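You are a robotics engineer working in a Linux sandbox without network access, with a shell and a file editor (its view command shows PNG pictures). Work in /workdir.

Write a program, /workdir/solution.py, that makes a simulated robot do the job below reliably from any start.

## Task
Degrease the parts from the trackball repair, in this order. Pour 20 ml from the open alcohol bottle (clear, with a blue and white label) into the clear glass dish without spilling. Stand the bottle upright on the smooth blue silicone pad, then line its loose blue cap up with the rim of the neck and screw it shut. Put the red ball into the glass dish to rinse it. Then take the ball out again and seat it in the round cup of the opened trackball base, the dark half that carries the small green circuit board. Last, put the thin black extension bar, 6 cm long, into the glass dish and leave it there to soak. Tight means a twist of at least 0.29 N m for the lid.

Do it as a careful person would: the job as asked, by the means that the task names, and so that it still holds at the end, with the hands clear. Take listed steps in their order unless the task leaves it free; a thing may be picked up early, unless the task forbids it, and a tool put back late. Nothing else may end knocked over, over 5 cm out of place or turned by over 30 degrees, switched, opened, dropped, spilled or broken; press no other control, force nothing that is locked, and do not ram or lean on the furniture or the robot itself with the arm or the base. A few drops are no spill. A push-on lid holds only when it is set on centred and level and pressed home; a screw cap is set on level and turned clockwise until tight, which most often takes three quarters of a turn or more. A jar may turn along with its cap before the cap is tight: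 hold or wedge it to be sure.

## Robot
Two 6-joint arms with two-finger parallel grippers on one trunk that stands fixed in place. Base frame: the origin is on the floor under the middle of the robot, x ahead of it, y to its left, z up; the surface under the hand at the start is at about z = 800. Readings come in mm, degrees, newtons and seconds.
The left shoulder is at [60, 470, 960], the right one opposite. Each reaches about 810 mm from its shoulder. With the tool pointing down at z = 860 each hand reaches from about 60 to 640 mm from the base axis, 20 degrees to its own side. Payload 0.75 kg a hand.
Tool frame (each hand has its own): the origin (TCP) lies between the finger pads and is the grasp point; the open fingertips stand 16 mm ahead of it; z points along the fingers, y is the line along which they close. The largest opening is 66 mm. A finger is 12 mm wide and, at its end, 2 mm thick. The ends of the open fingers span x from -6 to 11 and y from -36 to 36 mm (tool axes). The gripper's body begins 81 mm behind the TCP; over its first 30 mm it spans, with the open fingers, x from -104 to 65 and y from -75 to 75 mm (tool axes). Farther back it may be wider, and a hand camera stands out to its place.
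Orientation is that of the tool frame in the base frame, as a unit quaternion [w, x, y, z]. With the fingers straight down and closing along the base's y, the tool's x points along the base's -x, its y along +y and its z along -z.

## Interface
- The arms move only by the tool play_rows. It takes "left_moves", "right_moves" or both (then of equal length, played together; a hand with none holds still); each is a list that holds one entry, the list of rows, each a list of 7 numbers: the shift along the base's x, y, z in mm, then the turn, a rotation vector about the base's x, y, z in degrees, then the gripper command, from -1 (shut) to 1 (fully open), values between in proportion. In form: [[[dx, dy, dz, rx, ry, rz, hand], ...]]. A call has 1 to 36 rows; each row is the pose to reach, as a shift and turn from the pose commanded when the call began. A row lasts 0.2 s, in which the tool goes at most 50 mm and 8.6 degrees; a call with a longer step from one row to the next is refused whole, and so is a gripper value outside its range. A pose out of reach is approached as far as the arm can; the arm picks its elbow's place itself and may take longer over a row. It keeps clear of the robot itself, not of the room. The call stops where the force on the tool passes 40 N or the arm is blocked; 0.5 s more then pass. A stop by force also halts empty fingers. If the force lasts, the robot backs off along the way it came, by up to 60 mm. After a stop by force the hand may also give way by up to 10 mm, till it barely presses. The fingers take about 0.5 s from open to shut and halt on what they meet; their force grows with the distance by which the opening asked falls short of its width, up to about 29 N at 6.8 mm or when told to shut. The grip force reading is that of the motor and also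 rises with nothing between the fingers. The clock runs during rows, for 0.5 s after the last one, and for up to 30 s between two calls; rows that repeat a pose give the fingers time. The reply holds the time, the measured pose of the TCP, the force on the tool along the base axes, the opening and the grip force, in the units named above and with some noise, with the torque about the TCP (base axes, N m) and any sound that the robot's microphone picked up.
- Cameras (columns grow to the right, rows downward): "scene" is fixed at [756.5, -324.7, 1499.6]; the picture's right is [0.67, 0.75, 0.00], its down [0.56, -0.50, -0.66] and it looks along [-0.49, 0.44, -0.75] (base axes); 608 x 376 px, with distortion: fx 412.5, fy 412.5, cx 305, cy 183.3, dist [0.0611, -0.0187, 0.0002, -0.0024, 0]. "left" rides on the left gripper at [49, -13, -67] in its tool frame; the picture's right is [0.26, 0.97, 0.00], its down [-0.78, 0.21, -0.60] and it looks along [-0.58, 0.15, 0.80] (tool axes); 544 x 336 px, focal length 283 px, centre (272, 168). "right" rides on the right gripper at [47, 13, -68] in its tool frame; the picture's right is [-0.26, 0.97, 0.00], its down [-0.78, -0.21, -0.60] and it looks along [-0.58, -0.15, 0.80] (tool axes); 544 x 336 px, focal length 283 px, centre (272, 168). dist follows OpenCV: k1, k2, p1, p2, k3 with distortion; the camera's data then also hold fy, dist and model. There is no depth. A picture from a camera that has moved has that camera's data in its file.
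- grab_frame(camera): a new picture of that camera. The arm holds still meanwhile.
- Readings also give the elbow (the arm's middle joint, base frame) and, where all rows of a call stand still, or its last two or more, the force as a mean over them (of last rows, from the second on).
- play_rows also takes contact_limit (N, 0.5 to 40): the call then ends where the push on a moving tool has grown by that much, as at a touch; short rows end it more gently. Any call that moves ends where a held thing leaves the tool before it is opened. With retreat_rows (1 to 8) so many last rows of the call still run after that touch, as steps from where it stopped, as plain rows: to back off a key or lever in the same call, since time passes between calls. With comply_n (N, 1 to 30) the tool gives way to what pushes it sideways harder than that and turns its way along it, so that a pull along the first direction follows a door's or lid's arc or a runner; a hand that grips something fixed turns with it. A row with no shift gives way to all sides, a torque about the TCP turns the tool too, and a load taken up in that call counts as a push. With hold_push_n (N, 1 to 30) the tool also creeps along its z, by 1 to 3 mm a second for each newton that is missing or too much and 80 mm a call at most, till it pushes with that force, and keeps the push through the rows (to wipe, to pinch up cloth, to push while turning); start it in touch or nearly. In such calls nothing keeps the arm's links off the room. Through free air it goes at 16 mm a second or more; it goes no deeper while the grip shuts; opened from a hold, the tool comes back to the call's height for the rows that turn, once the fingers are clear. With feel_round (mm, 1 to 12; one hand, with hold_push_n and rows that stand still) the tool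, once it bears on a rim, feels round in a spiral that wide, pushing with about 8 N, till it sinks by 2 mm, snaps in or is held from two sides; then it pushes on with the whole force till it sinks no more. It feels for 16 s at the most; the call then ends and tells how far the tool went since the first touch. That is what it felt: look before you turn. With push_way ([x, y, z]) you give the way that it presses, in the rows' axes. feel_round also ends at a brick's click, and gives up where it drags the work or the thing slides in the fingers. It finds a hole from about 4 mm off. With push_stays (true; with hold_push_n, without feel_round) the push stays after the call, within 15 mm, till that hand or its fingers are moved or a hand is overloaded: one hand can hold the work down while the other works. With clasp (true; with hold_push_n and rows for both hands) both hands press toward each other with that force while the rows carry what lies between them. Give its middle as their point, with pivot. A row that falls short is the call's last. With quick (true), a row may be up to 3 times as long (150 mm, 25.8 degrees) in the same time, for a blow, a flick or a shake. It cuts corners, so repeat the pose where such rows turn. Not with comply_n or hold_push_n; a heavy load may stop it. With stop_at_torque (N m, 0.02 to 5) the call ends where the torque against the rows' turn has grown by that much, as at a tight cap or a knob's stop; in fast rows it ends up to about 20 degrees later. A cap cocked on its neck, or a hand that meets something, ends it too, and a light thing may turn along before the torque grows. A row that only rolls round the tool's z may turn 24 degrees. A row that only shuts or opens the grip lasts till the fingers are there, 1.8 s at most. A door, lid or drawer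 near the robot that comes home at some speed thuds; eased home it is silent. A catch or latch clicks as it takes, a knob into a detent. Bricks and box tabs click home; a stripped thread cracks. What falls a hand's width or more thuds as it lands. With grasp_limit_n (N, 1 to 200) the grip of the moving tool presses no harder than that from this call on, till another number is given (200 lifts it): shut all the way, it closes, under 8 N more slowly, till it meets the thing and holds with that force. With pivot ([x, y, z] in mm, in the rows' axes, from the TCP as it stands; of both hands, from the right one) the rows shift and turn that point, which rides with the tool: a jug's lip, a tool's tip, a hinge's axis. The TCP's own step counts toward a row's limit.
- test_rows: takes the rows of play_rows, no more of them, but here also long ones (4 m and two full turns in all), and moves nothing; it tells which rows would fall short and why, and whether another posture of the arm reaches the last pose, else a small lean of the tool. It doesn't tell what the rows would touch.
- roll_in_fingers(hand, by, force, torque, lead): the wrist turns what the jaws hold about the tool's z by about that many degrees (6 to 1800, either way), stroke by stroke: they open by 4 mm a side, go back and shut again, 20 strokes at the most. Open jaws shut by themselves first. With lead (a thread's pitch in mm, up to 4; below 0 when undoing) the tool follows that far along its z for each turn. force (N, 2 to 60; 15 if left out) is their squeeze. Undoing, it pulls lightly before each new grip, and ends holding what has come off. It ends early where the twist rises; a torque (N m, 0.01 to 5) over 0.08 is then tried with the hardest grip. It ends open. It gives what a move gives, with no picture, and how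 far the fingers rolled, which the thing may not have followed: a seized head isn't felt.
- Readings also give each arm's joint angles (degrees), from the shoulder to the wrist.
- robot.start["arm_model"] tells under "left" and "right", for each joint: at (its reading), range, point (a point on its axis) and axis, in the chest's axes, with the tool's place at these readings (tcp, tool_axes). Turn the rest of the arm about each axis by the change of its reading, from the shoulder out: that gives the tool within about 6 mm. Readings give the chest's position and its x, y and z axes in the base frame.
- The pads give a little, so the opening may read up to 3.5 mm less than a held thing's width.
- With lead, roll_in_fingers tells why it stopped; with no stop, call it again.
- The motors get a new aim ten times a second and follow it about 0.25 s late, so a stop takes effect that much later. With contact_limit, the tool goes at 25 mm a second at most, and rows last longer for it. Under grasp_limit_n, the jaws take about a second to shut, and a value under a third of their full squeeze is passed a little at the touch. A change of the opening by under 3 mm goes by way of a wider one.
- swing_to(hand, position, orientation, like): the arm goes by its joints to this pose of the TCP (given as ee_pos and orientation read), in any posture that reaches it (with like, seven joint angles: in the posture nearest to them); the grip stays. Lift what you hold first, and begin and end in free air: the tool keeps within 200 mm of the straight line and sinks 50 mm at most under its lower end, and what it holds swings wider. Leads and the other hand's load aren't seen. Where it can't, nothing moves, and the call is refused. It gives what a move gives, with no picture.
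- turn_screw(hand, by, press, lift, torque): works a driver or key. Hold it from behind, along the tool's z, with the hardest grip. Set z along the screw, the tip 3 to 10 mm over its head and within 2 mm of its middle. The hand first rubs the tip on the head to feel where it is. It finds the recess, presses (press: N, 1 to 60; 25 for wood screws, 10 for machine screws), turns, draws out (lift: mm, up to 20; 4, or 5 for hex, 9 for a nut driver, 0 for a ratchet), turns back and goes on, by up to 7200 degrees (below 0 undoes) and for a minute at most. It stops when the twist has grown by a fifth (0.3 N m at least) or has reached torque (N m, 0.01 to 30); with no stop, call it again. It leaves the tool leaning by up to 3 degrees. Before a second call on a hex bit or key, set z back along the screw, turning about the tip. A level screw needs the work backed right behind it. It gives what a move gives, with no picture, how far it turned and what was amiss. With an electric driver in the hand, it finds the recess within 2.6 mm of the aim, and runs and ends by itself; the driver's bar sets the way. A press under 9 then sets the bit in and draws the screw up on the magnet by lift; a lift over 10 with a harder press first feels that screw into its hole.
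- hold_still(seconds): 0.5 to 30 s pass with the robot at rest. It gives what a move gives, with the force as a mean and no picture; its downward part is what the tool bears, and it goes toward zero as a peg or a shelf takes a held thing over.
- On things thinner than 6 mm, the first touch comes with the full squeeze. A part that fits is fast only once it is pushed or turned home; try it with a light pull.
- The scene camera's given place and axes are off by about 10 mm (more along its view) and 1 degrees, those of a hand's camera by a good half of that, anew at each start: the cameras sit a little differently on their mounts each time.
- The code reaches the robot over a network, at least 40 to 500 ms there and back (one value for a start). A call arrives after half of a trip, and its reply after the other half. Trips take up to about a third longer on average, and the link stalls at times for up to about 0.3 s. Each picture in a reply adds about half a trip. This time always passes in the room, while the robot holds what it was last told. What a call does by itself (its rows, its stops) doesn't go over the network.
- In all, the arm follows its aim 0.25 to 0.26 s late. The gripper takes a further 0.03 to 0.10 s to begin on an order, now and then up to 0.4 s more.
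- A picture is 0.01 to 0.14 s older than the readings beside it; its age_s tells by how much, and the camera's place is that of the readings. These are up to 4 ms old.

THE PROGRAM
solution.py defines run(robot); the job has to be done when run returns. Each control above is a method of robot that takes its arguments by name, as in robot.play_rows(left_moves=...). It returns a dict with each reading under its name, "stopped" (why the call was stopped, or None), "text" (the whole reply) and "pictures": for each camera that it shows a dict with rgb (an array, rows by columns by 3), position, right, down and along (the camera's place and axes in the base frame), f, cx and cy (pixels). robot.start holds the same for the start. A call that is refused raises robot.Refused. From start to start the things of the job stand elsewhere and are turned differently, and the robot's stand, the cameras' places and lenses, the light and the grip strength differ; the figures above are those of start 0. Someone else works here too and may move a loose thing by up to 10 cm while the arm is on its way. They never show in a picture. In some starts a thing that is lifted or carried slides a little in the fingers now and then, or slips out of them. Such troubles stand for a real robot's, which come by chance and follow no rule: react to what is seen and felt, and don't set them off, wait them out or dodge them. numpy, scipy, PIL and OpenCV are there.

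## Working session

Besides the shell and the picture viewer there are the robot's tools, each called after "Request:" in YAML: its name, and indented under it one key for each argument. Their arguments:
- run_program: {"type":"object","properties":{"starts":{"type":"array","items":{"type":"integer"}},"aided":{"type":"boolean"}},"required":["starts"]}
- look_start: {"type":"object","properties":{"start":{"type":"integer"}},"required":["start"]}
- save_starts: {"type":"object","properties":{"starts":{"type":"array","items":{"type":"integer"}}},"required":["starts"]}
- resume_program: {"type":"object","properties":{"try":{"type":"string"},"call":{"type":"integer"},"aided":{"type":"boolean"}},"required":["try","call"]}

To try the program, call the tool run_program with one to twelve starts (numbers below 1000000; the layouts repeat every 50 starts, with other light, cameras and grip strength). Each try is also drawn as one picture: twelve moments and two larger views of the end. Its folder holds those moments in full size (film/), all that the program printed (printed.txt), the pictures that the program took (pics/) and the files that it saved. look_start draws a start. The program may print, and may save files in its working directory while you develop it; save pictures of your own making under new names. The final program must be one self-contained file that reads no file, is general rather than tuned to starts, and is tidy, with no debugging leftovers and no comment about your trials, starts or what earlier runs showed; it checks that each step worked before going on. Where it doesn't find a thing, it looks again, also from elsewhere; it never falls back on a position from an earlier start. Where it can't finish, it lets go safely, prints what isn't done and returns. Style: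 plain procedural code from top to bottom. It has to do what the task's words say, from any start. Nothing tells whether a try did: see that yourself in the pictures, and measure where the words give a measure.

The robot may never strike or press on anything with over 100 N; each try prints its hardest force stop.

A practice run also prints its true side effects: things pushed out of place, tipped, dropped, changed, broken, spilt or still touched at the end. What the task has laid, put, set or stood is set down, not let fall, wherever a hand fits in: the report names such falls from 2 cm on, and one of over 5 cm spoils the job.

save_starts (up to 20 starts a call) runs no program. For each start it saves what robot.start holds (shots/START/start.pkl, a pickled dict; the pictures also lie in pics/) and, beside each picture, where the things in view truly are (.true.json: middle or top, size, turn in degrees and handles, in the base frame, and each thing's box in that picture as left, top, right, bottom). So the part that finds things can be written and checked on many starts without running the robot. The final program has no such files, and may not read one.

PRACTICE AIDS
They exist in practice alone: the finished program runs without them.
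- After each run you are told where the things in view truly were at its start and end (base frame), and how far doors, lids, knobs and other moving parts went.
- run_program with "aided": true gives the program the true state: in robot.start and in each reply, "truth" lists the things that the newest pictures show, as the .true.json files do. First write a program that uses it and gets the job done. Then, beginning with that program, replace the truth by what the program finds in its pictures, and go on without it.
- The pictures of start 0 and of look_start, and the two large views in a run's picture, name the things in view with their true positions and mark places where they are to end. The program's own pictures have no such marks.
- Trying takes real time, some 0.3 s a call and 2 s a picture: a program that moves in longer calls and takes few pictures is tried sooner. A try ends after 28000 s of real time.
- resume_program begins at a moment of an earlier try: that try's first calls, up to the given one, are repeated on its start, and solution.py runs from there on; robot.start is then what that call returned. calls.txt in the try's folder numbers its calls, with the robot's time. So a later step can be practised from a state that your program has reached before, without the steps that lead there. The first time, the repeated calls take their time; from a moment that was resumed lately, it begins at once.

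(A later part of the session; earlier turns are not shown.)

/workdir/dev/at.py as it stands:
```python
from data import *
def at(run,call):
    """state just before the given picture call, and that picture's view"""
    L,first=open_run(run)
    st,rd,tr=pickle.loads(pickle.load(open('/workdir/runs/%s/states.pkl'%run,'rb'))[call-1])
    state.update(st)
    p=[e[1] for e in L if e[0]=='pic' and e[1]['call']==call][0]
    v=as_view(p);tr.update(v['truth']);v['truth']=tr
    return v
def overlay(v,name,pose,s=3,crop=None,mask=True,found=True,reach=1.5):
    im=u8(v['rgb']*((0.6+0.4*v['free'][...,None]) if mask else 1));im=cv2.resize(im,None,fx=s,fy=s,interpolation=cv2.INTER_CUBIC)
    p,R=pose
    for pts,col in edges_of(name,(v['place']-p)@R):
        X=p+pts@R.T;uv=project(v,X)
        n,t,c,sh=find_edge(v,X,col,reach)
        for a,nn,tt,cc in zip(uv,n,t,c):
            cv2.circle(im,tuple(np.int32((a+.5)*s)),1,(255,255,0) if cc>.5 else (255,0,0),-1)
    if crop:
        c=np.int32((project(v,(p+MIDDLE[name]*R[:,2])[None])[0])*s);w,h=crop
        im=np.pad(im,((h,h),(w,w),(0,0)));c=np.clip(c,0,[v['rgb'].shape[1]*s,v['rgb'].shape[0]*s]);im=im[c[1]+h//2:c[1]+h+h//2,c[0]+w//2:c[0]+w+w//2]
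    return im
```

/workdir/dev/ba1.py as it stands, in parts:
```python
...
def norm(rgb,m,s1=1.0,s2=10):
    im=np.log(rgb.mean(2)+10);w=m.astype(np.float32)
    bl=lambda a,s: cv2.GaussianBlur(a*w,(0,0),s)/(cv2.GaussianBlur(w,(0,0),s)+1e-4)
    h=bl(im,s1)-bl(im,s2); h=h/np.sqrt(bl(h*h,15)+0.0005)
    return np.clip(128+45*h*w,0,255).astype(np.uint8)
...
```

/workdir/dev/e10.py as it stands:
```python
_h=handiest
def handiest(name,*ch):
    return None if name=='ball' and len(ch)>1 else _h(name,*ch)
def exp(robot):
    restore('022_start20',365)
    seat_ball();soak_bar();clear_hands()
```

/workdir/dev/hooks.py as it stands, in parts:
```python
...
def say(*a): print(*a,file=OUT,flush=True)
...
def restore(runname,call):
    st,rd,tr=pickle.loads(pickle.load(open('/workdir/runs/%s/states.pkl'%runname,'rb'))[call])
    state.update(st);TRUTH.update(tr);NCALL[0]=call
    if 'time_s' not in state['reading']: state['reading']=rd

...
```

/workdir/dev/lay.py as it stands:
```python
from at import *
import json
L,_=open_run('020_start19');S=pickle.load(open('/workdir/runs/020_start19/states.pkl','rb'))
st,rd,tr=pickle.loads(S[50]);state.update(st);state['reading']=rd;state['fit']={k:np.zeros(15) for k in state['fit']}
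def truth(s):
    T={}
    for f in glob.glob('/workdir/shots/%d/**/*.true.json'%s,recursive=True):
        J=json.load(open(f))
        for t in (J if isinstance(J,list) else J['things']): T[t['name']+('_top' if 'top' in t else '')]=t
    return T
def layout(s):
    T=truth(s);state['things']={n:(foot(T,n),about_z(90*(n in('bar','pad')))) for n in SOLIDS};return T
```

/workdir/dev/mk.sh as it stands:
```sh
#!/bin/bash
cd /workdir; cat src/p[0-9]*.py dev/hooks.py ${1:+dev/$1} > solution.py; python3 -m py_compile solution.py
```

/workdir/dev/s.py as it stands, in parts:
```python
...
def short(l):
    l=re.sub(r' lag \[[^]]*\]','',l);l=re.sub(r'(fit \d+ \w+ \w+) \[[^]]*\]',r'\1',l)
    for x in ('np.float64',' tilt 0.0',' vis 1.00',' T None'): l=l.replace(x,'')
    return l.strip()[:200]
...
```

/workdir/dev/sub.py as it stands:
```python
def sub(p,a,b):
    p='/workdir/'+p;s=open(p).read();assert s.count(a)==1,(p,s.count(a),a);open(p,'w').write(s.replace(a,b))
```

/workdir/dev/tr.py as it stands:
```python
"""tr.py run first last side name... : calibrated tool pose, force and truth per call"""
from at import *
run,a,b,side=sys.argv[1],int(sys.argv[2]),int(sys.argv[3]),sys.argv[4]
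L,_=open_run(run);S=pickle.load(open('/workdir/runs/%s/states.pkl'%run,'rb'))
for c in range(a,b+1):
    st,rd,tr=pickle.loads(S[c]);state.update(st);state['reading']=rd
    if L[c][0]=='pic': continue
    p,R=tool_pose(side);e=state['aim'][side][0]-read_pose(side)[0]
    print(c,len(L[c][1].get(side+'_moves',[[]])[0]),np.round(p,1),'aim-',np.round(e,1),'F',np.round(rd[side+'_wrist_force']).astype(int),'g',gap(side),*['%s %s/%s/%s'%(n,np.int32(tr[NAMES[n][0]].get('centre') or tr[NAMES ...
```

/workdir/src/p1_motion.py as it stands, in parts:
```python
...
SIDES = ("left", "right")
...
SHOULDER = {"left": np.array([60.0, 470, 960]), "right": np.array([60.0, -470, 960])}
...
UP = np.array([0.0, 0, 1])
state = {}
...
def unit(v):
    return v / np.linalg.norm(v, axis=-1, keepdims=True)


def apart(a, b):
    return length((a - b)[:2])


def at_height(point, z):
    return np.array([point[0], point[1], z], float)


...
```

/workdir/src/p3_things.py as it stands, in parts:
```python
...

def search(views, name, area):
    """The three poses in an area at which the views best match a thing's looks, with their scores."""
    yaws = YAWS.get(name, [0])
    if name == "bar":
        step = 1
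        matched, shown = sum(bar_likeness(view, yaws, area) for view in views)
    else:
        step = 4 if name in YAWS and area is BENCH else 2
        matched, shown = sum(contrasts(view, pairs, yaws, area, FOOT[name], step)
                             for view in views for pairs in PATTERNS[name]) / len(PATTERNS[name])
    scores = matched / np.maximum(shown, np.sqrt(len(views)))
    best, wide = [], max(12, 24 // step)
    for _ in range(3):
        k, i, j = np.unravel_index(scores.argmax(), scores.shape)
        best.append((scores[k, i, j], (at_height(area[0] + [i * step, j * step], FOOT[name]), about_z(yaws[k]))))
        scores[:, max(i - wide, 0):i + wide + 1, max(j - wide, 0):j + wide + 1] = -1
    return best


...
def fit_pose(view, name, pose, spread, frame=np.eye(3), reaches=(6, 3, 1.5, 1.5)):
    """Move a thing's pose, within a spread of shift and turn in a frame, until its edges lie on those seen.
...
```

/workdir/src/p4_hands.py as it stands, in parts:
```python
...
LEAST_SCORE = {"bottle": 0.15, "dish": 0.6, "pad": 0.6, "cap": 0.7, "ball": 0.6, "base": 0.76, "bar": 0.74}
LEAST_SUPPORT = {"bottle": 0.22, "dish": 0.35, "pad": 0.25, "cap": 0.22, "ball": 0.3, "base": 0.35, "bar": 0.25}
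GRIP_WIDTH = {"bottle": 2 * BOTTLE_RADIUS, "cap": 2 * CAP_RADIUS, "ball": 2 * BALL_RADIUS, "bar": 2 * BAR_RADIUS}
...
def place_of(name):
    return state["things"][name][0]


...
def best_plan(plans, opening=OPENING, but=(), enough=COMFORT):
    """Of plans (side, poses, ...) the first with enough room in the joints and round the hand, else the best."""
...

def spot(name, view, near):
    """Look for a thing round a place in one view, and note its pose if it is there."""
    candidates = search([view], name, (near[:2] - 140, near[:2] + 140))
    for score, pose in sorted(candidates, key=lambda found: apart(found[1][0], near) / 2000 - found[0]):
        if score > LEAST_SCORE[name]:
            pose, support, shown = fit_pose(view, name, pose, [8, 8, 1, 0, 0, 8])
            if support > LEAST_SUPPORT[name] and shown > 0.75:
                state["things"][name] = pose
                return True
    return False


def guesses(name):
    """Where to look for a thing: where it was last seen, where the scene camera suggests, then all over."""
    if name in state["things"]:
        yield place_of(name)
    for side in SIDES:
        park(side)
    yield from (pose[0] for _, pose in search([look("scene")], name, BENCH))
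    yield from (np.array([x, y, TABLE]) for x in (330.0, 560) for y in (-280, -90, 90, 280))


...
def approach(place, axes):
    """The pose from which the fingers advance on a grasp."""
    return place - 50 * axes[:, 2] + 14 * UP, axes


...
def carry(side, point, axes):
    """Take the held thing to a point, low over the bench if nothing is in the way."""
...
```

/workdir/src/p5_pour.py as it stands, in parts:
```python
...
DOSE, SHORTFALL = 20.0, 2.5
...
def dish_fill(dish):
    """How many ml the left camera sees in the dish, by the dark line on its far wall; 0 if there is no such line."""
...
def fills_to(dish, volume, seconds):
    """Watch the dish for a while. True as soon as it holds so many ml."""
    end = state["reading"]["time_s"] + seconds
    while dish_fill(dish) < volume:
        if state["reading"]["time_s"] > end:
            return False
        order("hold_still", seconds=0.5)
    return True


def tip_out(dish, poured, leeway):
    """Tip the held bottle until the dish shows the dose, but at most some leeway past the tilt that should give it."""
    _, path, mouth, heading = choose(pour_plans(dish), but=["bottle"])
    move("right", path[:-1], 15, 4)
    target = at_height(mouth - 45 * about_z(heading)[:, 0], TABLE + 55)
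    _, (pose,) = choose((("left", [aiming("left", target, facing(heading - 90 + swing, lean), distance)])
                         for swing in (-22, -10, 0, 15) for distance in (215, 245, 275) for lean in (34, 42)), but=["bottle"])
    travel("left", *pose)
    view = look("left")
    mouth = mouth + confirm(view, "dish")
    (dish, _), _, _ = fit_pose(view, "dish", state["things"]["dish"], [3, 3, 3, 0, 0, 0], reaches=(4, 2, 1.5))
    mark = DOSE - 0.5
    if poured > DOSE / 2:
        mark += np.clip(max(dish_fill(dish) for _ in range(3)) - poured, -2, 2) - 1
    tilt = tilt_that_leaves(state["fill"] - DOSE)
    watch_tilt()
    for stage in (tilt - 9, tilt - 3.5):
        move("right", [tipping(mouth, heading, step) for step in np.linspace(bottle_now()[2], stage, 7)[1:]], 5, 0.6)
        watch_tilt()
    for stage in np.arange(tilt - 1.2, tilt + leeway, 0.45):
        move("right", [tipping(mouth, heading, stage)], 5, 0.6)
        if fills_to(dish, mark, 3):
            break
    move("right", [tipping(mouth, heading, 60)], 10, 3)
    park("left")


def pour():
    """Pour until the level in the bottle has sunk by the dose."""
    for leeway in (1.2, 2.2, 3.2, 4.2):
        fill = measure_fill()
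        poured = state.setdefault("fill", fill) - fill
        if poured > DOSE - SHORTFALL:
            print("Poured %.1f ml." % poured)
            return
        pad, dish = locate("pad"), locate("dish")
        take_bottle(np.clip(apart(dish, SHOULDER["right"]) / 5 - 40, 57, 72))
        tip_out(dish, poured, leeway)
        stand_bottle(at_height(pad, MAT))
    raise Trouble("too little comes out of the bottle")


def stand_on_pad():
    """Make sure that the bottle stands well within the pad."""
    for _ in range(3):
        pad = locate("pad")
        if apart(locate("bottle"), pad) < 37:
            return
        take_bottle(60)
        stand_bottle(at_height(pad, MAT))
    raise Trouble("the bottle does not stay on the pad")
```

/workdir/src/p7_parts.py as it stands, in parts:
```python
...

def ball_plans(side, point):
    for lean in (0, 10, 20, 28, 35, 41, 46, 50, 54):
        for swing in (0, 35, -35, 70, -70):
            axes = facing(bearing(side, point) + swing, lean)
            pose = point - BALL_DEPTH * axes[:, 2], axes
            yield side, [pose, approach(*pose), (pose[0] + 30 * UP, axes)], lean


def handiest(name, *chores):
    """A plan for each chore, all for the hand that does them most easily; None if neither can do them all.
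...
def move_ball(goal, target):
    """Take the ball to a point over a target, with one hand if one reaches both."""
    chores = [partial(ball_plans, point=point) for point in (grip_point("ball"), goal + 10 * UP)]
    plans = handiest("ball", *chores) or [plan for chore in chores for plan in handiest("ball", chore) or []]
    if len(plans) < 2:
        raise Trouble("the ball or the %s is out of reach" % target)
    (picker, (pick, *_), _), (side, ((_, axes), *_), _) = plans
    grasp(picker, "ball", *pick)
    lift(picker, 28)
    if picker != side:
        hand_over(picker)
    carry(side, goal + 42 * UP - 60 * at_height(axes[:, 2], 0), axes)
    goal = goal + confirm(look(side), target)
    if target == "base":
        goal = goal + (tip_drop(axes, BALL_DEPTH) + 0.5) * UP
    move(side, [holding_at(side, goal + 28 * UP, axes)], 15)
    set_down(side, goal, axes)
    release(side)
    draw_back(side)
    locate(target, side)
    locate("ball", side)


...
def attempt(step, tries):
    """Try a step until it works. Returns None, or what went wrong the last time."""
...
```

View /workdir/view/a.png

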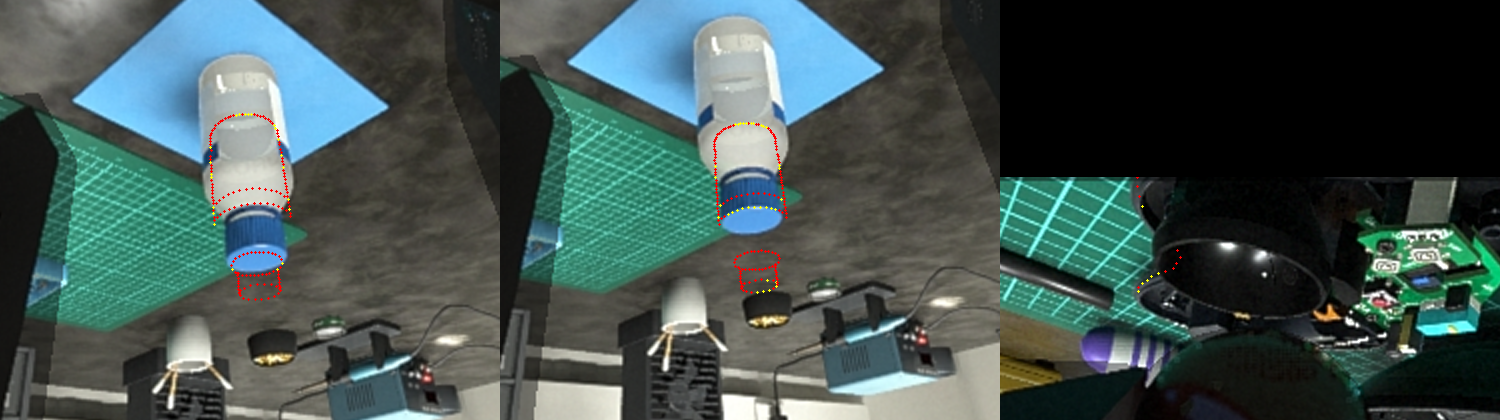

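```bash
cd /workdir/dev && cat > /tmp/ed.py <<'EOF'
import sys,re;sys.path.insert(0,'/workdir/dev')
from sub import sub
P='src/p4_hands.py'
s=open('/workdir/'+P).read()
a=s.index('def spot');b=s.index('def guesses')
s=s[:a]+'''def spot(name, view, near):
    """Look for a thing round a place in one view, and note its pose if it is there."""
    found = []
    for score, pose in search([view], name, (near[:2] - 140, near[:2] + 140), 6):
        if score > LEAST_SCORE[name]:
            pose, support, shown = fit_pose(view, name, pose, [8, 8, 1, 0, 0, 8])
            if support > LEAST_SUPPORT[name] + 0.04 and shown > 0.75:
                found.append((score + support - apart(pose[0], near) / 1000, pose))
    if found:
        state["things"][name] = max(found, key=lambda entry: entry[0])[1]
    return bool(found)


'''+s[b:]
open('/workdir/'+P,'w').write(s)
sub(P,'"base": 0.35, "bar": 0.25}','"base": 0.3, "bar": 0.23}')
P='src/p3_things.py'
sub(P,'''def search(views, name, area):
    """The three poses''','''def search(views, name, area, count=3):
    """The poses''')
sub(P,'for _ in range(3):','for _ in range(count):')
P='src/p7_parts.py'
sub(P,'''def ball_plans(side, point):''','''def overlook(point, axes):
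    """A point from which the hand's camera sees another point past the held ball."""
    return point + 42 * UP - 88 * at_height(axes[:, 2], 0)


def ball_plans(side, point):''')
sub(P,'[pose, approach(*pose), (pose[0] + 30 * UP, axes)], lean','[pose, (overlook(*pose), axes), (pose[0] + 30 * UP, axes)], lean')
sub(P,'carry(side, goal + 42 * UP - 60 * at_height(axes[:, 2], 0), axes)','carry(side, overlook(goal, axes), axes)')
P='src/p5_pour.py'
sub(P,'''    """Watch the dish for a while. True as soon as it holds so many ml."""
    end = state["reading"]["time_s"] + seconds
    while dish_fill(dish) < volume:
''','''    """Watch the dish for a while. True as soon as two pictures in a row show about so many ml in it."""
    end = state["reading"]["time_s"] + seconds
    while dish_fill(dish) < volume or dish_fill(dish) < volume - 0.6:
''')
sub(P,'''    mark = DOSE - 0.5
    if poured > DOSE / 2:
        mark += np.clip(max(dish_fill(dish) for _ in range(3)) - poured, -2, 2) - 1
''','''    mark = DOSE - 0.5
    if poured > DOSE / 2:
        mark += np.clip(max(dish_fill(dish) for _ in range(3)) - poured, -1.5, 1.5)
''')
sub(P,'(1.2, 2.2, 3.2, 4.2)','(1.6, 2.5, 3.4, 4.3)')
EOF
python3 /tmp/ed.py
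cat > t.py <<'EOF'
from lay import *
for s in (0,2,20,25,39,19):
  for pull in (15,30):
    layout(s);p=place_of('pad');state['things']['bottle']=(p+pull*unit(at_height(SHOULDER['right']-p,0))+3*UP,np.eye(3));state['things'].pop('cap')
    ch=[partial(ball_plans,point=p) for p in (place_of('dish')+21*UP,place_of('base')+31*UP)]
    print(s,[[(p and p[2],round(r)) for p,r in (best_plan(c(side),43,['ball']) for c in ch)] for side in SIDES],handiest('ball',*ch)[0][0],end=' | ')
EOF
python3 t.py
```

```text
0 [[(20, 13), (50, 20)], [(0, 18), (46, 6)]] left | 0 [[(20, 13), (50, 20)], [(0, 18), (46, 6)]] left | 2 [[(None, 0), (54, 8)], [(0, 18), (41, 15)]] right | 2 [[(None, 0), (54, 8)], [(0, 18), (41, 15)]] right | 20 [[(41, 5), (54, 20)], [(0, 18), (None, 0)]] left | 20 [[(41, 5), (54, 20)], [(0, 18), (None, 0)]] left | 25 [[(None, 0), (54, 8)], [(0, 19), (41, 15)]] right | 25 [[(None, 0), (54, 8)], [(0, 19), (41, 15)]] right | 39 [[(20, 14), (54, 20)], [(0, 19), (None, 0)]] left | 39 [[(20, 14), (54, 20)], [(0, 19), (None, 0)]] left | 19 [[(20, 11), (50, 20)], [(0, 18), (46, 6)]] left | 19 [[(20, 11), (50, 20)], [(0, 18), (46, 6)]] left | 
```

```bash
cd /workdir/dev && python3 -c "
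from sub import sub
sub('src/p7_parts.py','GRIP_OPENING[name], [name]) for chore','GRIP_OPENING[name], [name], 14) for chore')" && sed -i 's/for pull in (15,30)/for pull in (15,)/' t.py && python3 t.py; echo; grep -h "^  @.*gap 32" ../runs/024*/out.txt | grep -v err | awk '$4>"[5"' | sed 's/lag.*//' ; grep -h "fit .* base" ../runs/024*/out.txt | grep -v "vis 1.00" | sed 's/.*base/base/;s/tilt 0.0//'; python3 tr.py 024_start21 306 314 left ball base;python3 tr.py 024_start26 292 299 left ball base
```

```text
0 [[(20, 13), (50, 20)], [(0, 18), (46, 6)]] left | 2 [[(None, 0), (54, 8)], [(0, 18), (41, 15)]] right | 20 [[(41, 5), (54, 20)], [(0, 18), (None, 0)]] left | 25 [[(None, 0), (54, 8)], [(0, 19), (41, 15)]] right | 39 [[(20, 14), (54, 20)], [(0, 19), (None, 0)]] left | 19 [[(20, 11), (50, 20)], [(0, 18), (46, 6)]] left | 
  @ 309  left [582.7 99.2 839.5] q [-35 48 62 -2 41 2] 
  @ 315  right [583.5 -12.2 842.5] q [43 55 53 -4 30 2] 
  @ 305  right [583.1 -8.0 841.9] q [41 55 53 1 29 1] 
  @ 294  left [590.3 47.7 840.7] q [-28 54 58 -57 41 80] 
  @ 291  right [580.9 -13.3 841.4] q [43 54 54 -3 30 2] 
  @ 384  left [588.1 100.8 843.1] q [-37 49 60 4 41 -2] 
  @ 440  left [587.4 43.8 842.8] q [-39 54 53 0 39 -2] 
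  @ 325  left [592.6 98.9 842.3] q [-26 50 66 -51 41 79] 
base l [586.5 96.9 806.7] moved [0.5 2.9 -0.0]  sup 0.80 vis 0.98 err [-4.5 1.9 -0.3] T None
base r [587.8 -3.0 807.4] moved [0.7 -1.0 0.4]  sup 0.74 vis 0.98 err [-3.2 2.0 0.4] T None
base l [594.9 93.9 807.3] moved [-0.8 -0.1 0.3]  sup 0.31 vis 0.42 err [3.9 -1.1 0.3] T None
base l [595.0 93.0 807.6] moved [-0.1 0.3 0.4]  sup 0.61 vis 0.97 err [4.0 -2.0 0.6] T None
307 4 [581.7 100.1 849.8] aim- [ 2.5 -0.2  5.1] F [0 0 5] g 32.2 ball [589  94 844]/19/-54.0 base [591  95 807]/None/-90.0
308 2 [582.8  99.5 845.5] aim- [ 3.3 -2.   9.9] F [-17  13   1] g 32.2 ball [590  93 840]/19/-54.0 base [591  95 807]/None/-90.0
309 3 [582.7  99.2 839.5] aim- [ 1.2 -1.   6. ] F [ 2 -2  6] g 32.2 ball [590  93 834]/19/-54.0 base [591  96 807]/None/-90.0
310 2 [582.5  99.1 839.1] aim- [ 1.6 -1.2  8. ] F [-1  2  3] g 32.2 ball [589  93 833]/19/-54.0 base [591  96 807]/None/-90.0
311 2 [582.5  98.5 839.4] aim- [ 1.6 -0.6  7.7] F [ 7 -5  1] g 43.2 ball [591  97 832]/19/-60.0 base [593 100 807]/None/-93.0
312 5 [583.1  98.4 856.8] aim- [ 5.3 -4.  38.9] F [ 2 -1 -7] g 43.2 ball [592 100 824]/56/-69.0 base [592 100 807]/None/-92.0
313 5 [563.5 112.1 901.1] aim- [ 2.2 -1.1 30. ] F [ 18 -13  -3] g 43.2 ball [592 100 824]/56/-69.0 base [592 100 807]/None/-92.0
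314 31 [625.9 175.9 974.2] aim- [ 1.3  1.1 10.1] F [-14   6  -2] g 43.2 ball [592 100 824]/56/-69.0 base [592 100 807]/None/-92.0
292 3 [589.3  47.6 849.9] aim- [ 0.1 -1.5  6. ] F [ 4 -2  5] g 32.2 ball [590  44 844]/22/-82.0 base [591  45 807]/None/-90.0
293 2 [589.5  47.8 846.7] aim- [ 0.6 -1.2  5.9] F [ 4 -1  5] g 32.2 ball [590  44 841]/22/-82.0 base [591  45 807]/None/-90.0
294 4 [590.3  47.7 840.7] aim- [ 0.4 -1.2  4.1] F [ 8 -4  6] g 32.2 ball [591  44 835]/23/-81.0 base [591  45 807]/None/-90.0
295 2 [590.3  47.7 840.5] aim- [ 1.  -1.5  8.8] F [ 8 -3  2] g 32.0 ball [591  44 835]/23/-81.0 base [591  45 807]/None/-90.0
296 2 [589.6  47.4 839.2] aim- [ 1.7 -1.2 10.1] F [ 4 -2  4] g 43.2 ball [595  45 826]/24/-79.0 base [596  45 807]/None/-92.0
297 5 [590.2  47.5 857.1] aim- [ 4.6 -3.  38.2] F [13 -8 -8] g 43.2 ball [595  46 824]/41/-88.0 base [595  46 807]/None/-92.0
298 5 [579.1  87.1 883.3] aim- [ 2.5  0.1 31.5] F [ 21 -12  -6] g 43.2 ball [595  46 824]/41/-88.0 base [595  46 807]/None/-92.0
299 36 [549.3  38.3 971.8] aim- [-1.2 -0.6 31.6] F [ 22 -16   1] g 43.2 ball [595  46 824]/41/-88.0 base [595  46 807]/None/-92.0
```

```bash
cd /workdir/dev && cat > t2.py <<'EOF'
from lay import *
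for s in (20,0):
    layout(s);p=place_of('pad');state['things']['bottle']=(p+30*unit(at_height(SHOULDER['right']-p,0))+3*UP,np.eye(3));state['things'].pop('cap')
    P=list(ball_plans('left',place_of('base')+31*UP))
    for i in range(15,len(P),5): print(P[i][2],[[round(best_plan([('left',[q])],43,['ball'])[1]) for q in p[1]] for p in P[i:i+5]])
EOF
python3 t2.py
```

```text
28 [[19, 24, 24], [20, 24, 20], [19, 24, 20], [0, 0, 0], [0, 0, 0]]
35 [[20, 21, 24], [20, 24, 24], [20, 24, 24], [0, 0, 0], [0, 0, 0]]
41 [[4, 0, 12], [19, 8, 24], [19, 24, 24], [0, 0, 0], [0, 0, 0]]
46 [[0, 0, 0], [8, 8, 24], [20, 24, 24], [0, 0, 0], [0, 0, 0]]
50 [[0, 0, 0], [8, 2, 16], [19, 24, 24], [0, 0, 0], [0, 0, 0]]
54 [[0, 0, 0], [2, 0, 8], [20, 24, 24], [0, 0, 0], [0, 0, 0]]
28 [[17, 24, 14], [0, 20, 0], [0, 20, 0], [0, 0, 0], [0, 0, 0]]
35 [[19, 24, 24], [13, 24, 12], [13, 24, 12], [0, 0, 0], [0, 0, 0]]
41 [[16, 2, 23], [19, 0, 22], [19, 24, 22], [0, 0, 0], [0, 0, 0]]
46 [[0, 0, 5], [0, 0, 24], [19, 24, 24], [0, 0, 0], [0, 0, 0]]
50 [[0, 0, 0], [0, 0, 16], [20, 24, 24], [0, 0, 0], [0, 0, 0]]
54 [[0, 0, 0], [0, 0, 0], [19, 24, 24], [0, 0, 0], [0, 0, 0]]
```

```bash
cd /workdir/dev && grep -h "^> .* screw_cap\|^> .* rinse_ball" ../runs/024_start{24,26}/out.txt; cat > slipper.py <<'EOF'
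# emulated slips: the fingers open for a moment part-way through the n-th long move with a thing held
SLIPS={}
_order2=order
def order(name,**kw):
    if name=='play_rows':
        side='left' if 'left_moves' in kw else 'right';rows=kw[side+'_moves'][0];n=state['held'].get(side,{}).get('name')
        if SLIPS.get(n) and len(rows)>9 and np.linalg.norm(rows[-1][:3])>60:
            share=SLIPS[n].pop(0)
            if share:
                k=int(share*len(rows));say('  SLIP',NCALL[0],n,k,len(rows))
                for r in rows[k:k+3]: r[6]=2*(GRIP_WIDTH[n]+4)/66-1
    return _order2(name,**kw)
def rest_of(*steps):
    for s in steps:
        r=attempt(s,5)
        if r: print('FAILED',s.__name__,r)
EOF
cat slipper.py > e10.py; cat >> e10.py <<'EOF'
def exp(robot):
    restore('024_start24',CALL)
    SLIPS.update(cap=[.3],ball=[0,.5],bar=[.6])
    rest_of(screw_cap,rinse_ball,seat_ball,soak_bar,clear_hands)
EOF
c=$(grep -h "^> .* screw_cap" ../runs/024_start24/out.txt | awk '{print $2}'); sed -i "s/',CALL)/',$c)/" e10.py; ./mk.sh e10.py
```

```text
> 159 313.1 screw_cap
> 264 503.1 rinse_ball
> 153 356.0 screw_cap
> 241 525.9 rinse_ball
```

Request:
resume_program:
  try: "024_start24"
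  call: 159
  aided: true

```text
start 24: the program ran to its end; ended at 1628 s after 579 calls; force stops 0; side effects: none; picture: runs/025_start24/film.png
truly, at the start (base frame, mm): alcohol bottle middle [265.0, -38.0, 854.0], turned -37.0 degrees; glass dish middle [407.0, -133.0, 811.0], turned -79.0 degrees; blue silicone pad top [420.0, 100.0, 803.0], turned -90.0 degrees; red trackball ball middle [500.0, -240.0, 824.0], turned -90.0 degrees; trackball's ball cup top [591.0, -5.0, 807.0], turned -90.0 degrees; black extension bar middle [558.0, -100.0, 807.0], turned -90.0 degrees; blue silicone pad middle [420.0, 100.0, 801.0], turned -90.0 degrees; lid middle [460.0, -30.0, 808.0], turned -90.0 degrees; small white dish middle [500.0, -240.0, 810.0], turned -90.0 degrees; battery test button middle [512.0, -300.0, 819.0], slid to -0.0 (shut 0.0, open 2.0); trackball base middle [614.0, -21.0, 814.0], turned -90.0 degrees; battery tester middle [550.0, -300.0, 816.0], turned -90.0 degrees
truly, at the end (base frame, mm): alcohol bottle middle [414.0, 90.0, 857.0], turned -45.0 degrees; glass dish middle [407.0, -133.0, 811.0], turned -79.0 degrees; blue silicone pad top [427.0, 95.0, 803.0], turned -90.0 degrees; red trackball ball middle [595.0, -4.0, 824.0], turned 11.0 degrees; trackball's ball cup top [595.0, -4.0, 807.0], turned -92.0 degrees; black extension bar middle [486.0, -112.0, 806.0], turned 90.0 degrees; battery test button middle [512.0, -300.0, 819.0], slid to -0.0 (shut 0.0, open 2.0); lid middle [414.0, 90.0, 907.0], turned -35.0 degrees; small white dish middle [500.0, -240.0, 810.0], turned -90.0 degrees; battery tester middle [550.0, -300.0, 816.0], turned -90.0 degrees; cooling fan rotor middle [560.0, -440.0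, 810.0], turned to -0.0 degrees (shut 0.0, open 360.0); small cooling fan middle [560.0, -440.0, 809.0], turned -90.0 degrees; blue silicone pad middle [427.0, 95.0, 801.0], turned -90.0 degrees; charge button middle [540.0, -600.0, 825.0], slid to -0.0 (shut 0.0, open 2.0); battery charger middle [570.0, -580.0, 819.0], turned -90.0 degrees
truly, parts that move: battery test button slides from 0 (shut) to 2 (open) mm: -0 at the start, -0 to -0 on the way, -0 at the end; cooling fan rotor turns from 0 (shut) to 360 (open) degrees: -0 at the start, -0 to -0 on the way, -0 at the end; charge button slides from 0 (shut) to 2 (open) mm: -0 at the start, -0 to -0 on the way, -0 at the end; scroll wheel turns from 0 (shut) to 360 (open) degrees: 0 at the start, 0 to 0 on the way, 0 at the end; crocodile clip jaw turns from 0 (shut) to 24 (open) degrees: -0 at the start, -0 to -0 on the way, -0 at the end; battery tester contact slides from 0 (shut) to 3 (open) mm: -0 at the start, -0 to -0 on the way, -0 at the end; button board screw turns from 0 (shut) to 360 (open) degrees: 360 at the start, 360 to 360 on the way, 360 at the end; right silver button slides from 0 (shut) to 0 (open) mm: -0 at the start, -0 to -0 on the way, -0 at the end
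Setback: the cap slipped out of the fingers.
Setback: the ball slipped out of the fingers.
Setback: the bar slipped out of the fingers.
Setback: the bar is nowhere to be seen.
Setback: the bar is nowhere to be seen.
Setback: the fingers missed the bar.
Setback: the fingers missed the bar.
FAILED w the fingers missed the bar
```

```bash
cd /workdir/dev && grep -A2 "SLIP" ../runs/025_start24/out.txt | cut -c1-250; grep -A22 "SLIP" ../runs/025_start24/out.txt | grep "search\|fit\|release" | cut -c1-200 | head -30
```

```text
  SLIP 180 cap 9 32
  !! 181 play_rows  {'heard': 'thud'}
> 181 359.4 steady_bottle
--
  SLIP 352 ball 8 17
  fit 354 base r [588.7 -6.1 807.5] moved [0.1 -0.0 0.2] tilt 0.0 sup 0.63 vis 1.00 err [-2.3 -1.1 0.5] T None
  TROUBLE 355 seat_ball the ball slipped out of the fingers
--
  SLIP 419 bar 13 23
  fit 421 dish r [402.9 -133.8 811.7] moved [-0.3 0.2 0.4] tilt 0.0 sup 0.59 vis 0.54 err [-4.1 -0.8 0.7] T 0
  TROUBLE 421 soak_bar the bar slipped out of the fingers
  fit 184 bottle r [409.8 88.1 857.8] moved [0.3 0.7 0.6] tilt 0.0 sup 0.53 vis 0.64 err [-2.2 0.1 0.8] T 0
  fit 186 bottle r [409.4 87.7 857.6] moved [-0.4 -0.4 -0.2] tilt 0.0 sup 0.50 vis 0.71 err [-2.6 -0.3 0.6] T 0
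< release bottle[413 89 857]/0/-44.0 -> bottle[414 89 857]/0/-44.0
< release cap[446 -9 808]/0/-90.0 -> cap[446 -9 808]/0/-90.0
  search 209 bottle 1 0.39[412 90] 0.24[368 -14] 0.21[366 -50] 0.19[324 36] 0.19[376 78] 0.18[322 -10]
  fit 209 bottle r [411.5 88.5 856.9] moved [-0.9 -1.9 1.4] tilt 0.0 sup 0.65 vis 1.00 err [-2.5 -0.5 -0.1] T 0
  fit 209 bottle r [367.1 -13.6 855.8] moved [-1.3 -0.0 0.3] tilt 0.0 sup 0.09 vis 1.00 err [-46.9 -102.6 -1.2] T 0
  fit 354 base r [588.7 -6.1 807.5] moved [0.1 -0.0 0.2] tilt 0.0 sup 0.63 vis 1.00 err [-2.3 -1.1 0.5] T None
< release ball[548 82 820]/22/3.0 -> ball[548 82 820]/22/3.0
  search 367 base 1 0.97[589 -6] 0.65[615 -64] 0.61[727 22] 0.61[581 -32] 0.60[547 80] 0.60[503 114]
  fit 367 base r [588.4 -6.4 807.6] moved [-0.3 -0.2 0.6] tilt 0.0 sup 0.74 vis 1.00 err [-2.6 -1.4 0.6] T None
  search 370 ball 1 1.00[546 81] 0.56[596 -135] 0.29[626 -131] 0.07[630 3] 0.04[652 -141] 0.01[600 -3]
  fit 370 ball r [545.5 80.3 822.0] moved [-0.6 -0.8 -0.0] tilt 0.0 sup 0.72 vis 1.00 err [-2.5 -1.7 2.0] T 22
  fit 375 ball l [545.8 80.1 821.9] moved [0.3 -0.2 -0.1] tilt 0.0 sup 0.80 vis 1.00 err [-2.2 -1.9 1.9] T 22
  fit 377 ball l [546.0 79.3 822.1] moved [0.2 -0.8 0.1] tilt 0.0 sup 0.73 vis 1.00 err [-2.0 -2.7 2.1] T 22
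  fit 421 dish r [402.9 -133.8 811.7] moved [-0.3 0.2 0.4] tilt 0.0 sup 0.59 vis 0.54 err [-4.1 -0.8 0.7] T 0
< release bar[486 -112 806]/86/90.0 -> bar[486 -112 806]/86/90.0
  search 433 dish 1 1.00[403 -134] 0.27[439 -98] 0.25[421 -70] 0.23[435 -232] 0.22[475 -96] 0.22[473 -70]
  fit 433 dish r [403.2 -134.0 811.5] moved [0.2 -0.2 0.5] tilt 0.0 sup 0.97 vis 1.00 err [-3.8 -1.0 0.5] T 0
  search 436 bar 1 0.55[318 -243] 0.52[420 -50] 0.46[380 -207] 0.46[407 -228] 0.44[492 -88] 0.42[492 -114]
  search 439 bar 1 0.56[493 -113] 0.54[318 -84] 0.49[314 -246] 0.48[429 -39] 0.47[294 -168] 0.44[490 5]
  search 442 bar 1 0.62[562 -322] 0.62[557 -413] 0.61[417 -376]
  search 445 bar 1 0.69[556 -414] 0.59[566 -300] 0.55[552 -183] 0.54[588 -183] 0.54[476 -411] 0.49[527 -183]
  search 448 bar 1 0.53[597 -293] 0.53[476 -406] 0.52[422 -371] 0.51[524 -448] 0.51[602 -331] 0.49[572 -293]
  search 451 bar 1 0.64[565 -292] 0.55[618 -402] 0.51[450 -482] 0.48[590 -443] 0.47[554 -485] 0.47[660 -444]
  search 454 bar 1 0.53[417 -378] 0.53[525 -444] 0.50[474 -408] 0.50[651 -461] 0.50[478 -547] 0.49[447 -482]
  search 457 bar 1 0.60[552 -413] 0.54[424 -370] 0.52[363 -489] 0.51[320 -440] 0.50[469 -388] 0.50[419 -472]
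  search 460 bar 1 0.56[411 -381] 0.54[306 -300] 0.51[356 -489] 0.50[524 -443] 0.50[468 -415] 0.49[306 -449]
  search 463 bar 1 0.59[257 -374] 0.51[324 -305] 0.49[386 -235] 0.47[370 -377] 0.45[307 -280] 0.44[366 -420]
  search 466 bar 1 0.63[210 -271] 0.63[210 -314] 0.60[209 -246] 0.58[210 -339] 0.55[248 -385] 0.54[211 -379]
```

```bash
cd /workdir && wc -l src/*.py && cat src/p1_motion.py
```

```text
  311 src/p1_motion.py
  206 src/p2_camera.py
  215 src/p3_things.py
  262 src/p4_hands.py
  237 src/p5_pour.py
  144 src/p6_cap.py
  222 src/p7_parts.py
 1597 total
"""Degrease the trackball parts: pour, cap the bottle, rinse and seat the ball, soak the bar.

Lengths are in mm and angles in degrees. A pose is a pair (position, axes), the axes being the
columns of a rotation matrix in the base frame.
"""
from functools import partial

import cv2
import numpy as np
from scipy.ndimage import gaussian_filter1d
from scipy.optimize import least_squares
from scipy.spatial import ConvexHull
from scipy.spatial.transform import Rotation

# ---------------------------------------------------------------- the arms

SIDES = ("left", "right")
OTHER = {"left": "right", "right": "left"}
SHOULDER = {"left": np.array([60.0, 470, 960]), "right": np.array([60.0, -470, 960])}
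JOINT_SIGN = {"left": np.array([-1.0, 1, 1, -1, 1, -1]), "right": np.ones(6)}
JOINT_RANGE = np.array([[-170, -95, 25, -160, 18, -168], [170, 67, 168, 160, 120, 168]])
UPPER_ARM, FOREARM, HAND = np.array([59.55, 0, 300]), 300.0, 199.7
# How far a joint's aim must lead to move it down (first row) or up (second row) its range.
FRICTION_LAG = np.array([[-0.17, -2.7, -0.8, -0.3, -0.4, -0.3], [0.17, -0.27, 0.15, 0.4, 0.3, 0.3]])
LAG_RANGE = np.array([0.3, 1.0, 0.8, 0.7, 0.6, 0.4])
OPENING = 66.0
TRAVEL_HEIGHT = 975.0
UP = np.array([0.0, 0, 1])

state = {}


class Trouble(Exception):
    """A step did not work."""


def turn(vector):
    return Rotation.from_rotvec(np.asarray(vector, float), degrees=True).as_matrix()


def turn_between(a, b):
    return Rotation.from_matrix(b @ a.T).as_rotvec(degrees=True)


def about_y(angle):
    c, s = np.cos(np.radians(angle)), np.sin(np.radians(angle))
    return np.array([[c, 0, s], [0, 1, 0], [-s, 0, c]])


def about_z(angle):
    c, s = np.cos(np.radians(angle)), np.sin(np.radians(angle))
    return np.array([[c, -s, 0], [s, c, 0], [0, 0, 1]])


def length(v):
    return np.linalg.norm(v, axis=-1)


def unit(v):
    return v / np.linalg.norm(v, axis=-1, keepdims=True)


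def apart(a, b):
    return length((a - b)[:2])


def at_height(point, z):
    return np.array([point[0], point[1], z], float)


def heading_of(direction):
    return np.degrees(np.arctan2(direction[1], direction[0]))


def bearing(side, point):
    return heading_of(point - SHOULDER[side])


def facing(yaw, lean=0.0, roll=0.0):
    """Tool axes: fingers leaning from straight down toward the heading yaw, camera beneath."""
    return about_z(yaw) @ about_y(180 - lean) @ about_z(roll)


def linkage(side, q):
    """The tool's pose at joint angles q, and its shift and turn for one degree of each joint."""
    waist = about_z(q[0])
    forearm = waist @ about_y(q[1] + q[2]) @ about_z(q[3])
    axes = forearm @ about_y(q[4]) @ about_z(q[5])
    elbow = SHOULDER[side] + waist @ about_y(q[1]) @ UPPER_ARM
    wrist = elbow + FOREARM * forearm[:, 2]
    place = wrist + HAND * axes[:, 2]
    hinges = np.array([UP, waist[:, 1], waist[:, 1], forearm[:, 2], forearm[:, 1], axes[:, 2]])
    levers = place - np.array([SHOULDER[side], SHOULDER[side], elbow, wrist, wrist, wrist])
    return place, axes, np.hstack([np.radians(np.cross(hinges, levers)), hinges]).T


def joints_for(side, place, axes):
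    """Joint angles for a pose, always with the wrist bent the same way; None if out of reach."""
    wrist = place - HAND * axes[:, 2] - SHOULDER[side]
    span, upper = length(wrist), length(UPPER_ARM)
    if not 130 < span < upper + FOREARM - 7:
        return None
    slope = np.arctan2(length(wrist[:2]), wrist[2])
    shoulder = slope - np.arccos((upper**2 + span**2 - FOREARM**2) / (2 * upper * span))
    shoulder -= np.arctan2(UPPER_ARM[0], UPPER_ARM[2])
    forearm = slope + np.arccos((FOREARM**2 + span**2 - upper**2) / (2 * FOREARM * span))
    waist = np.arctan2(wrist[1], wrist[0])
    w = (about_z(np.degrees(waist)) @ about_y(np.degrees(forearm))).T @ axes
    return np.degrees([waist, shoulder, forearm - shoulder, np.arctan2(w[1, 2], w[0, 2]),
                       np.arccos(np.clip(w[2, 2], -1, 1)), np.arctan2(w[2, 1], -w[2, 0])])


def joints_near(side, place, axes, q):
    """Joint angles for a pose that lies close to the posture q."""
    weight = np.array([1, 1, 1, 3.5, 3.5, 3.5])
    for _ in range(5):
        p, r, slopes = linkage(side, q)
        slopes = slopes * weight[:, None]
        miss = np.r_[place - p, turn_between(r, axes)] * weight
        q = q + np.linalg.solve(slopes.T @ slopes + 0.01 * np.eye(6), slopes.T @ miss)
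    return q


def joint_room(side, place, axes):
    """Degrees to spare at the tightest joint; below zero, the pose is out of reach."""
    q = joints_for(side, place - state["fit"][side][6:9], axes)
    return -90.0 if q is None else (np.minimum(q - JOINT_RANGE[0], JOINT_RANGE[1] - q) * [1, 2, 1, 2, 2, 3]).min()


def read_pose(side):
    w, x, y, z = state["reading"][side + "_orientation"]
    return np.array(state["reading"][side + "_ee_pos"], float), Rotation.from_quat([x, y, z, w]).as_matrix()


def read_joints(side):
    q = np.delete(np.array(state["reading"][side + "_joint angles"], float), 2) * JOINT_SIGN[side]
    return joints_near(side, *read_pose(side), q)


def tool_pose(side):
    """Where the tool really is: the readings corrected by the arm's calibration."""
    fit = state["fit"][side]
    place, axes, _ = linkage(side, read_joints(side) + fit[:6])
    return place + fit[6:9], axes


def gap(side):
    return state["reading"][side + "_finger_gap"]


def order(name, **arguments):
    reply = getattr(state["robot"], name)(**arguments)
    if "time_s" in reply:
        state["reading"] = reply
    return reply


def fell_short(reply):
    return any("out of reach" in key for key in reply)


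def play(side, aims, **options):
    """Send the motors through a list of aims (poses as they are read). False if cut short."""
    for first in range(0, len(aims), 36):
        place, axes = state["aim"][side]
        grip = 2 * state["opening"][side] / OPENING - 1
        rows = [[*map(float, p - place), *map(float, turn_between(axes, r)), float(grip)]
                for p, r in aims[first:first + 36]]
        reply = order("play_rows", **{side + "_moves": [rows]}, **options)
        if reply["stopped"] or fell_short(reply):
            state["aim"].update({hand: read_pose(hand) for hand in (SIDES if reply["stopped"] else [side])})
            return False
        state["aim"][side] = aims[first:first + 36][-1]
    return True


def strain(side, q):
    """How the friction lags scale with the posture: the shoulder bears more, the farther out the hand is."""
    place, axes, _ = linkage(side, q)
    return np.array([1, 0.15 + apart(place - 0.5 * HAND * axes[:, 2], SHOULDER[side]) / 590, 1, 1, 1, 1])


def learn_friction(side, start, way, run_up):
    """Update the friction lags from joints that were moved one way, freely, until they stopped."""
    q = read_joints(side)
    lag = (joints_near(side, *state["aim"][side], q) - q) / strain(side, q)
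    for joint in np.flatnonzero(run_up > 0.3):
        row = int(way[joint] > 0)
        change = lag[joint] - state["lag"][side][row, joint]
        if way[joint] * change > 0 or way[joint] * (q - start)[joint] > 0.2 or run_up[joint] > 3:
            state["lag"][side][row, joint] += 0.6 * change
    state["lag"][side] = np.clip(state["lag"][side], FRICTION_LAG - LAG_RANGE, FRICTION_LAG + LAG_RANGE)


def follow(side, path, speed=35.0, spin=7.0, rest=1, free=True, **options):
    """Move through postures (joint angles as read), leading each joint by its friction lag."""
    q = start = read_joints(side)
    last = state["aim"][side]
    lag = np.clip(joints_near(side, *last, q) - q, *state["lag"][side] * strain(side, q))
    way, run_up, aims = np.zeros(6), np.zeros(6), []
    for posture in path:
        step = posture - q
        run_up = np.where(np.sign(step) == way, run_up, 0) + abs(step)
        way, q = np.sign(step), posture
        low, high = state["lag"][side] * strain(side, q)
        lag += (np.where(step > 0, high, low) - lag) * np.minimum(abs(step) / 0.15, 1)
        aim = linkage(side, q + lag)[:2]
        shift, twist = aim[0] - last[0], turn_between(last[1], aim[1])
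        parts = int(max(length(shift) / min(48, speed + 20), length(twist) / min(8.4, spin + 3))) + 1
        aims += [(last[0] + shift * k / parts, turn(twist * k / parts) @ last[1]) for k in range(1, parts + 1)]
        last = aim
    done = play(side, aims + [last] * rest, **options)
    if done and free:
        learn_friction(side, start, way, run_up)
    return done


def postures_along(side, q, poses, speed=35.0, spin=7.0):
    """Postures (as read) that lead the real tool from posture q along straight lines through poses."""
    fit = state["fit"][side]
    q = q + fit[:6]
    place, axes, _ = linkage(side, q)
    path = []
    for goal, goal_axes in poses:
        shift, twist = goal - fit[6:9] - place, turn_between(axes, goal_axes)
        parts = int(max(length(shift) / speed, length(twist) / spin)) + 1
        for k in range(1, parts + 1):
            q = joints_near(side, place + shift * k / parts, turn(twist * k / parts) @ axes, q)
            path.append(q - fit[:6])
        place, axes = place + shift, goal_axes
    return path


def glide(side, poses, speed=35.0, spin=7.0, **options):
    """Move the real tool along straight lines through poses; speed and spin are per row."""
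    return follow(side, postures_along(side, read_joints(side), poses, speed, spin), speed, spin, **options)


def move(side, poses, speed=20.0, spin=5.0, **options):
    if not glide(side, poses, speed, spin, **options):
        raise Trouble("the %s arm was stopped" % side)


def settle(side, place, axes, within=2.5, tries=2):
    """Nudge the tool until it really is at a pose close by."""
    for _ in range(tries):
        p, r = tool_pose(side)
        if length(place - p) < within and length(turn_between(r, axes)) < 0.5 * within:
            break
        move(side, [(place, axes)], speed=15)


def aloft(side, place, axes, height):
    """The place at a height over a pose, drawn in toward the shoulder as far as need be."""
    place = at_height(place, max(place[2], height))
    inward = unit(at_height(SHOULDER[side] - place, 0))
    for pull in range(0, 300, 5):
        q = joints_for(side, place + pull * inward - state["fit"][side][6:9], axes)
        if q is not None and q[2] > JOINT_RANGE[0, 2] + 10:
            return place + pull * inward
    raise Trouble("a place is out of the %s arm's reach" % side)


def route(side, place, axes, height=TRAVEL_HEIGHT, speed=35.0):
    """Postures that go up to a height, across by the joints, and down to a pose."""
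    fit = state["fit"][side]
    here, here_axes = tool_pose(side)
    above, over = aloft(side, here, here_axes, height), aloft(side, place, axes, height)
    path = postures_along(side, read_joints(side), [(above, here_axes)], speed)
    path += path[-1:] * 3  # the arm trails its aim, and would cut the corner
    start, end = path[-1] + fit[:6], joints_for(side, over - fit[6:9], axes)
    parts = int(max(length(over - above), 5 * abs(end - start).max()) / speed) + 1
    for share in np.linspace(0, 1, parts + 1)[1:]:
        q = start + share * (end - start)
        p, r, _ = linkage(side, q)
        level = above[2] + share * (over[2] - above[2]) - fit[8]
        path.append(joints_near(side, at_height(p, np.clip(p[2], level - 5, level + 15)), r, q) - fit[:6])
    return path + postures_along(side, path[-1], [(place, axes)], min(speed, 25))


def travel(side, place, axes, height=TRAVEL_HEIGHT, speed=35.0):
    if not follow(side, route(side, place, axes, height, speed), speed):
        raise Trouble("the %s arm was stopped on its way" % side)


def restate_aim(side):
    """Name the arm's aim outright, since rows only tell how it changes."""
    place, axes = state["aim"][side]
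    order("swing_to", hand=side, position=place.tolist(), like=list(state["reading"][side + "_joint angles"]),
          orientation=np.roll(Rotation.from_matrix(axes).as_quat(), 1).tolist())


def park(side):
    place = np.array([250, 0.8 * SHOULDER[side][1], 1060])
    if length(tool_pose(side)[0] - place) > 25:
        travel(side, place, facing(-0.05 * SHOULDER[side][1]))
        restate_aim(side)


def set_opening(side, opening, rows=2, **options):
    state["opening"][side] = float(np.clip(opening, 0, OPENING))
    play(side, [state["aim"][side]] * rows, **options)


def begin(robot):
    state.clear()
    state.update(robot=robot, reading=robot.start, opening={side: OPENING for side in SIDES},
                 fit={camera: np.zeros(15) for camera in SIDES + ("scene",)}, mount={},
                 lag={side: FRICTION_LAG.copy() for side in SIDES}, things={}, held={})
    state["aim"] = {side: read_pose(side) for side in SIDES}
```

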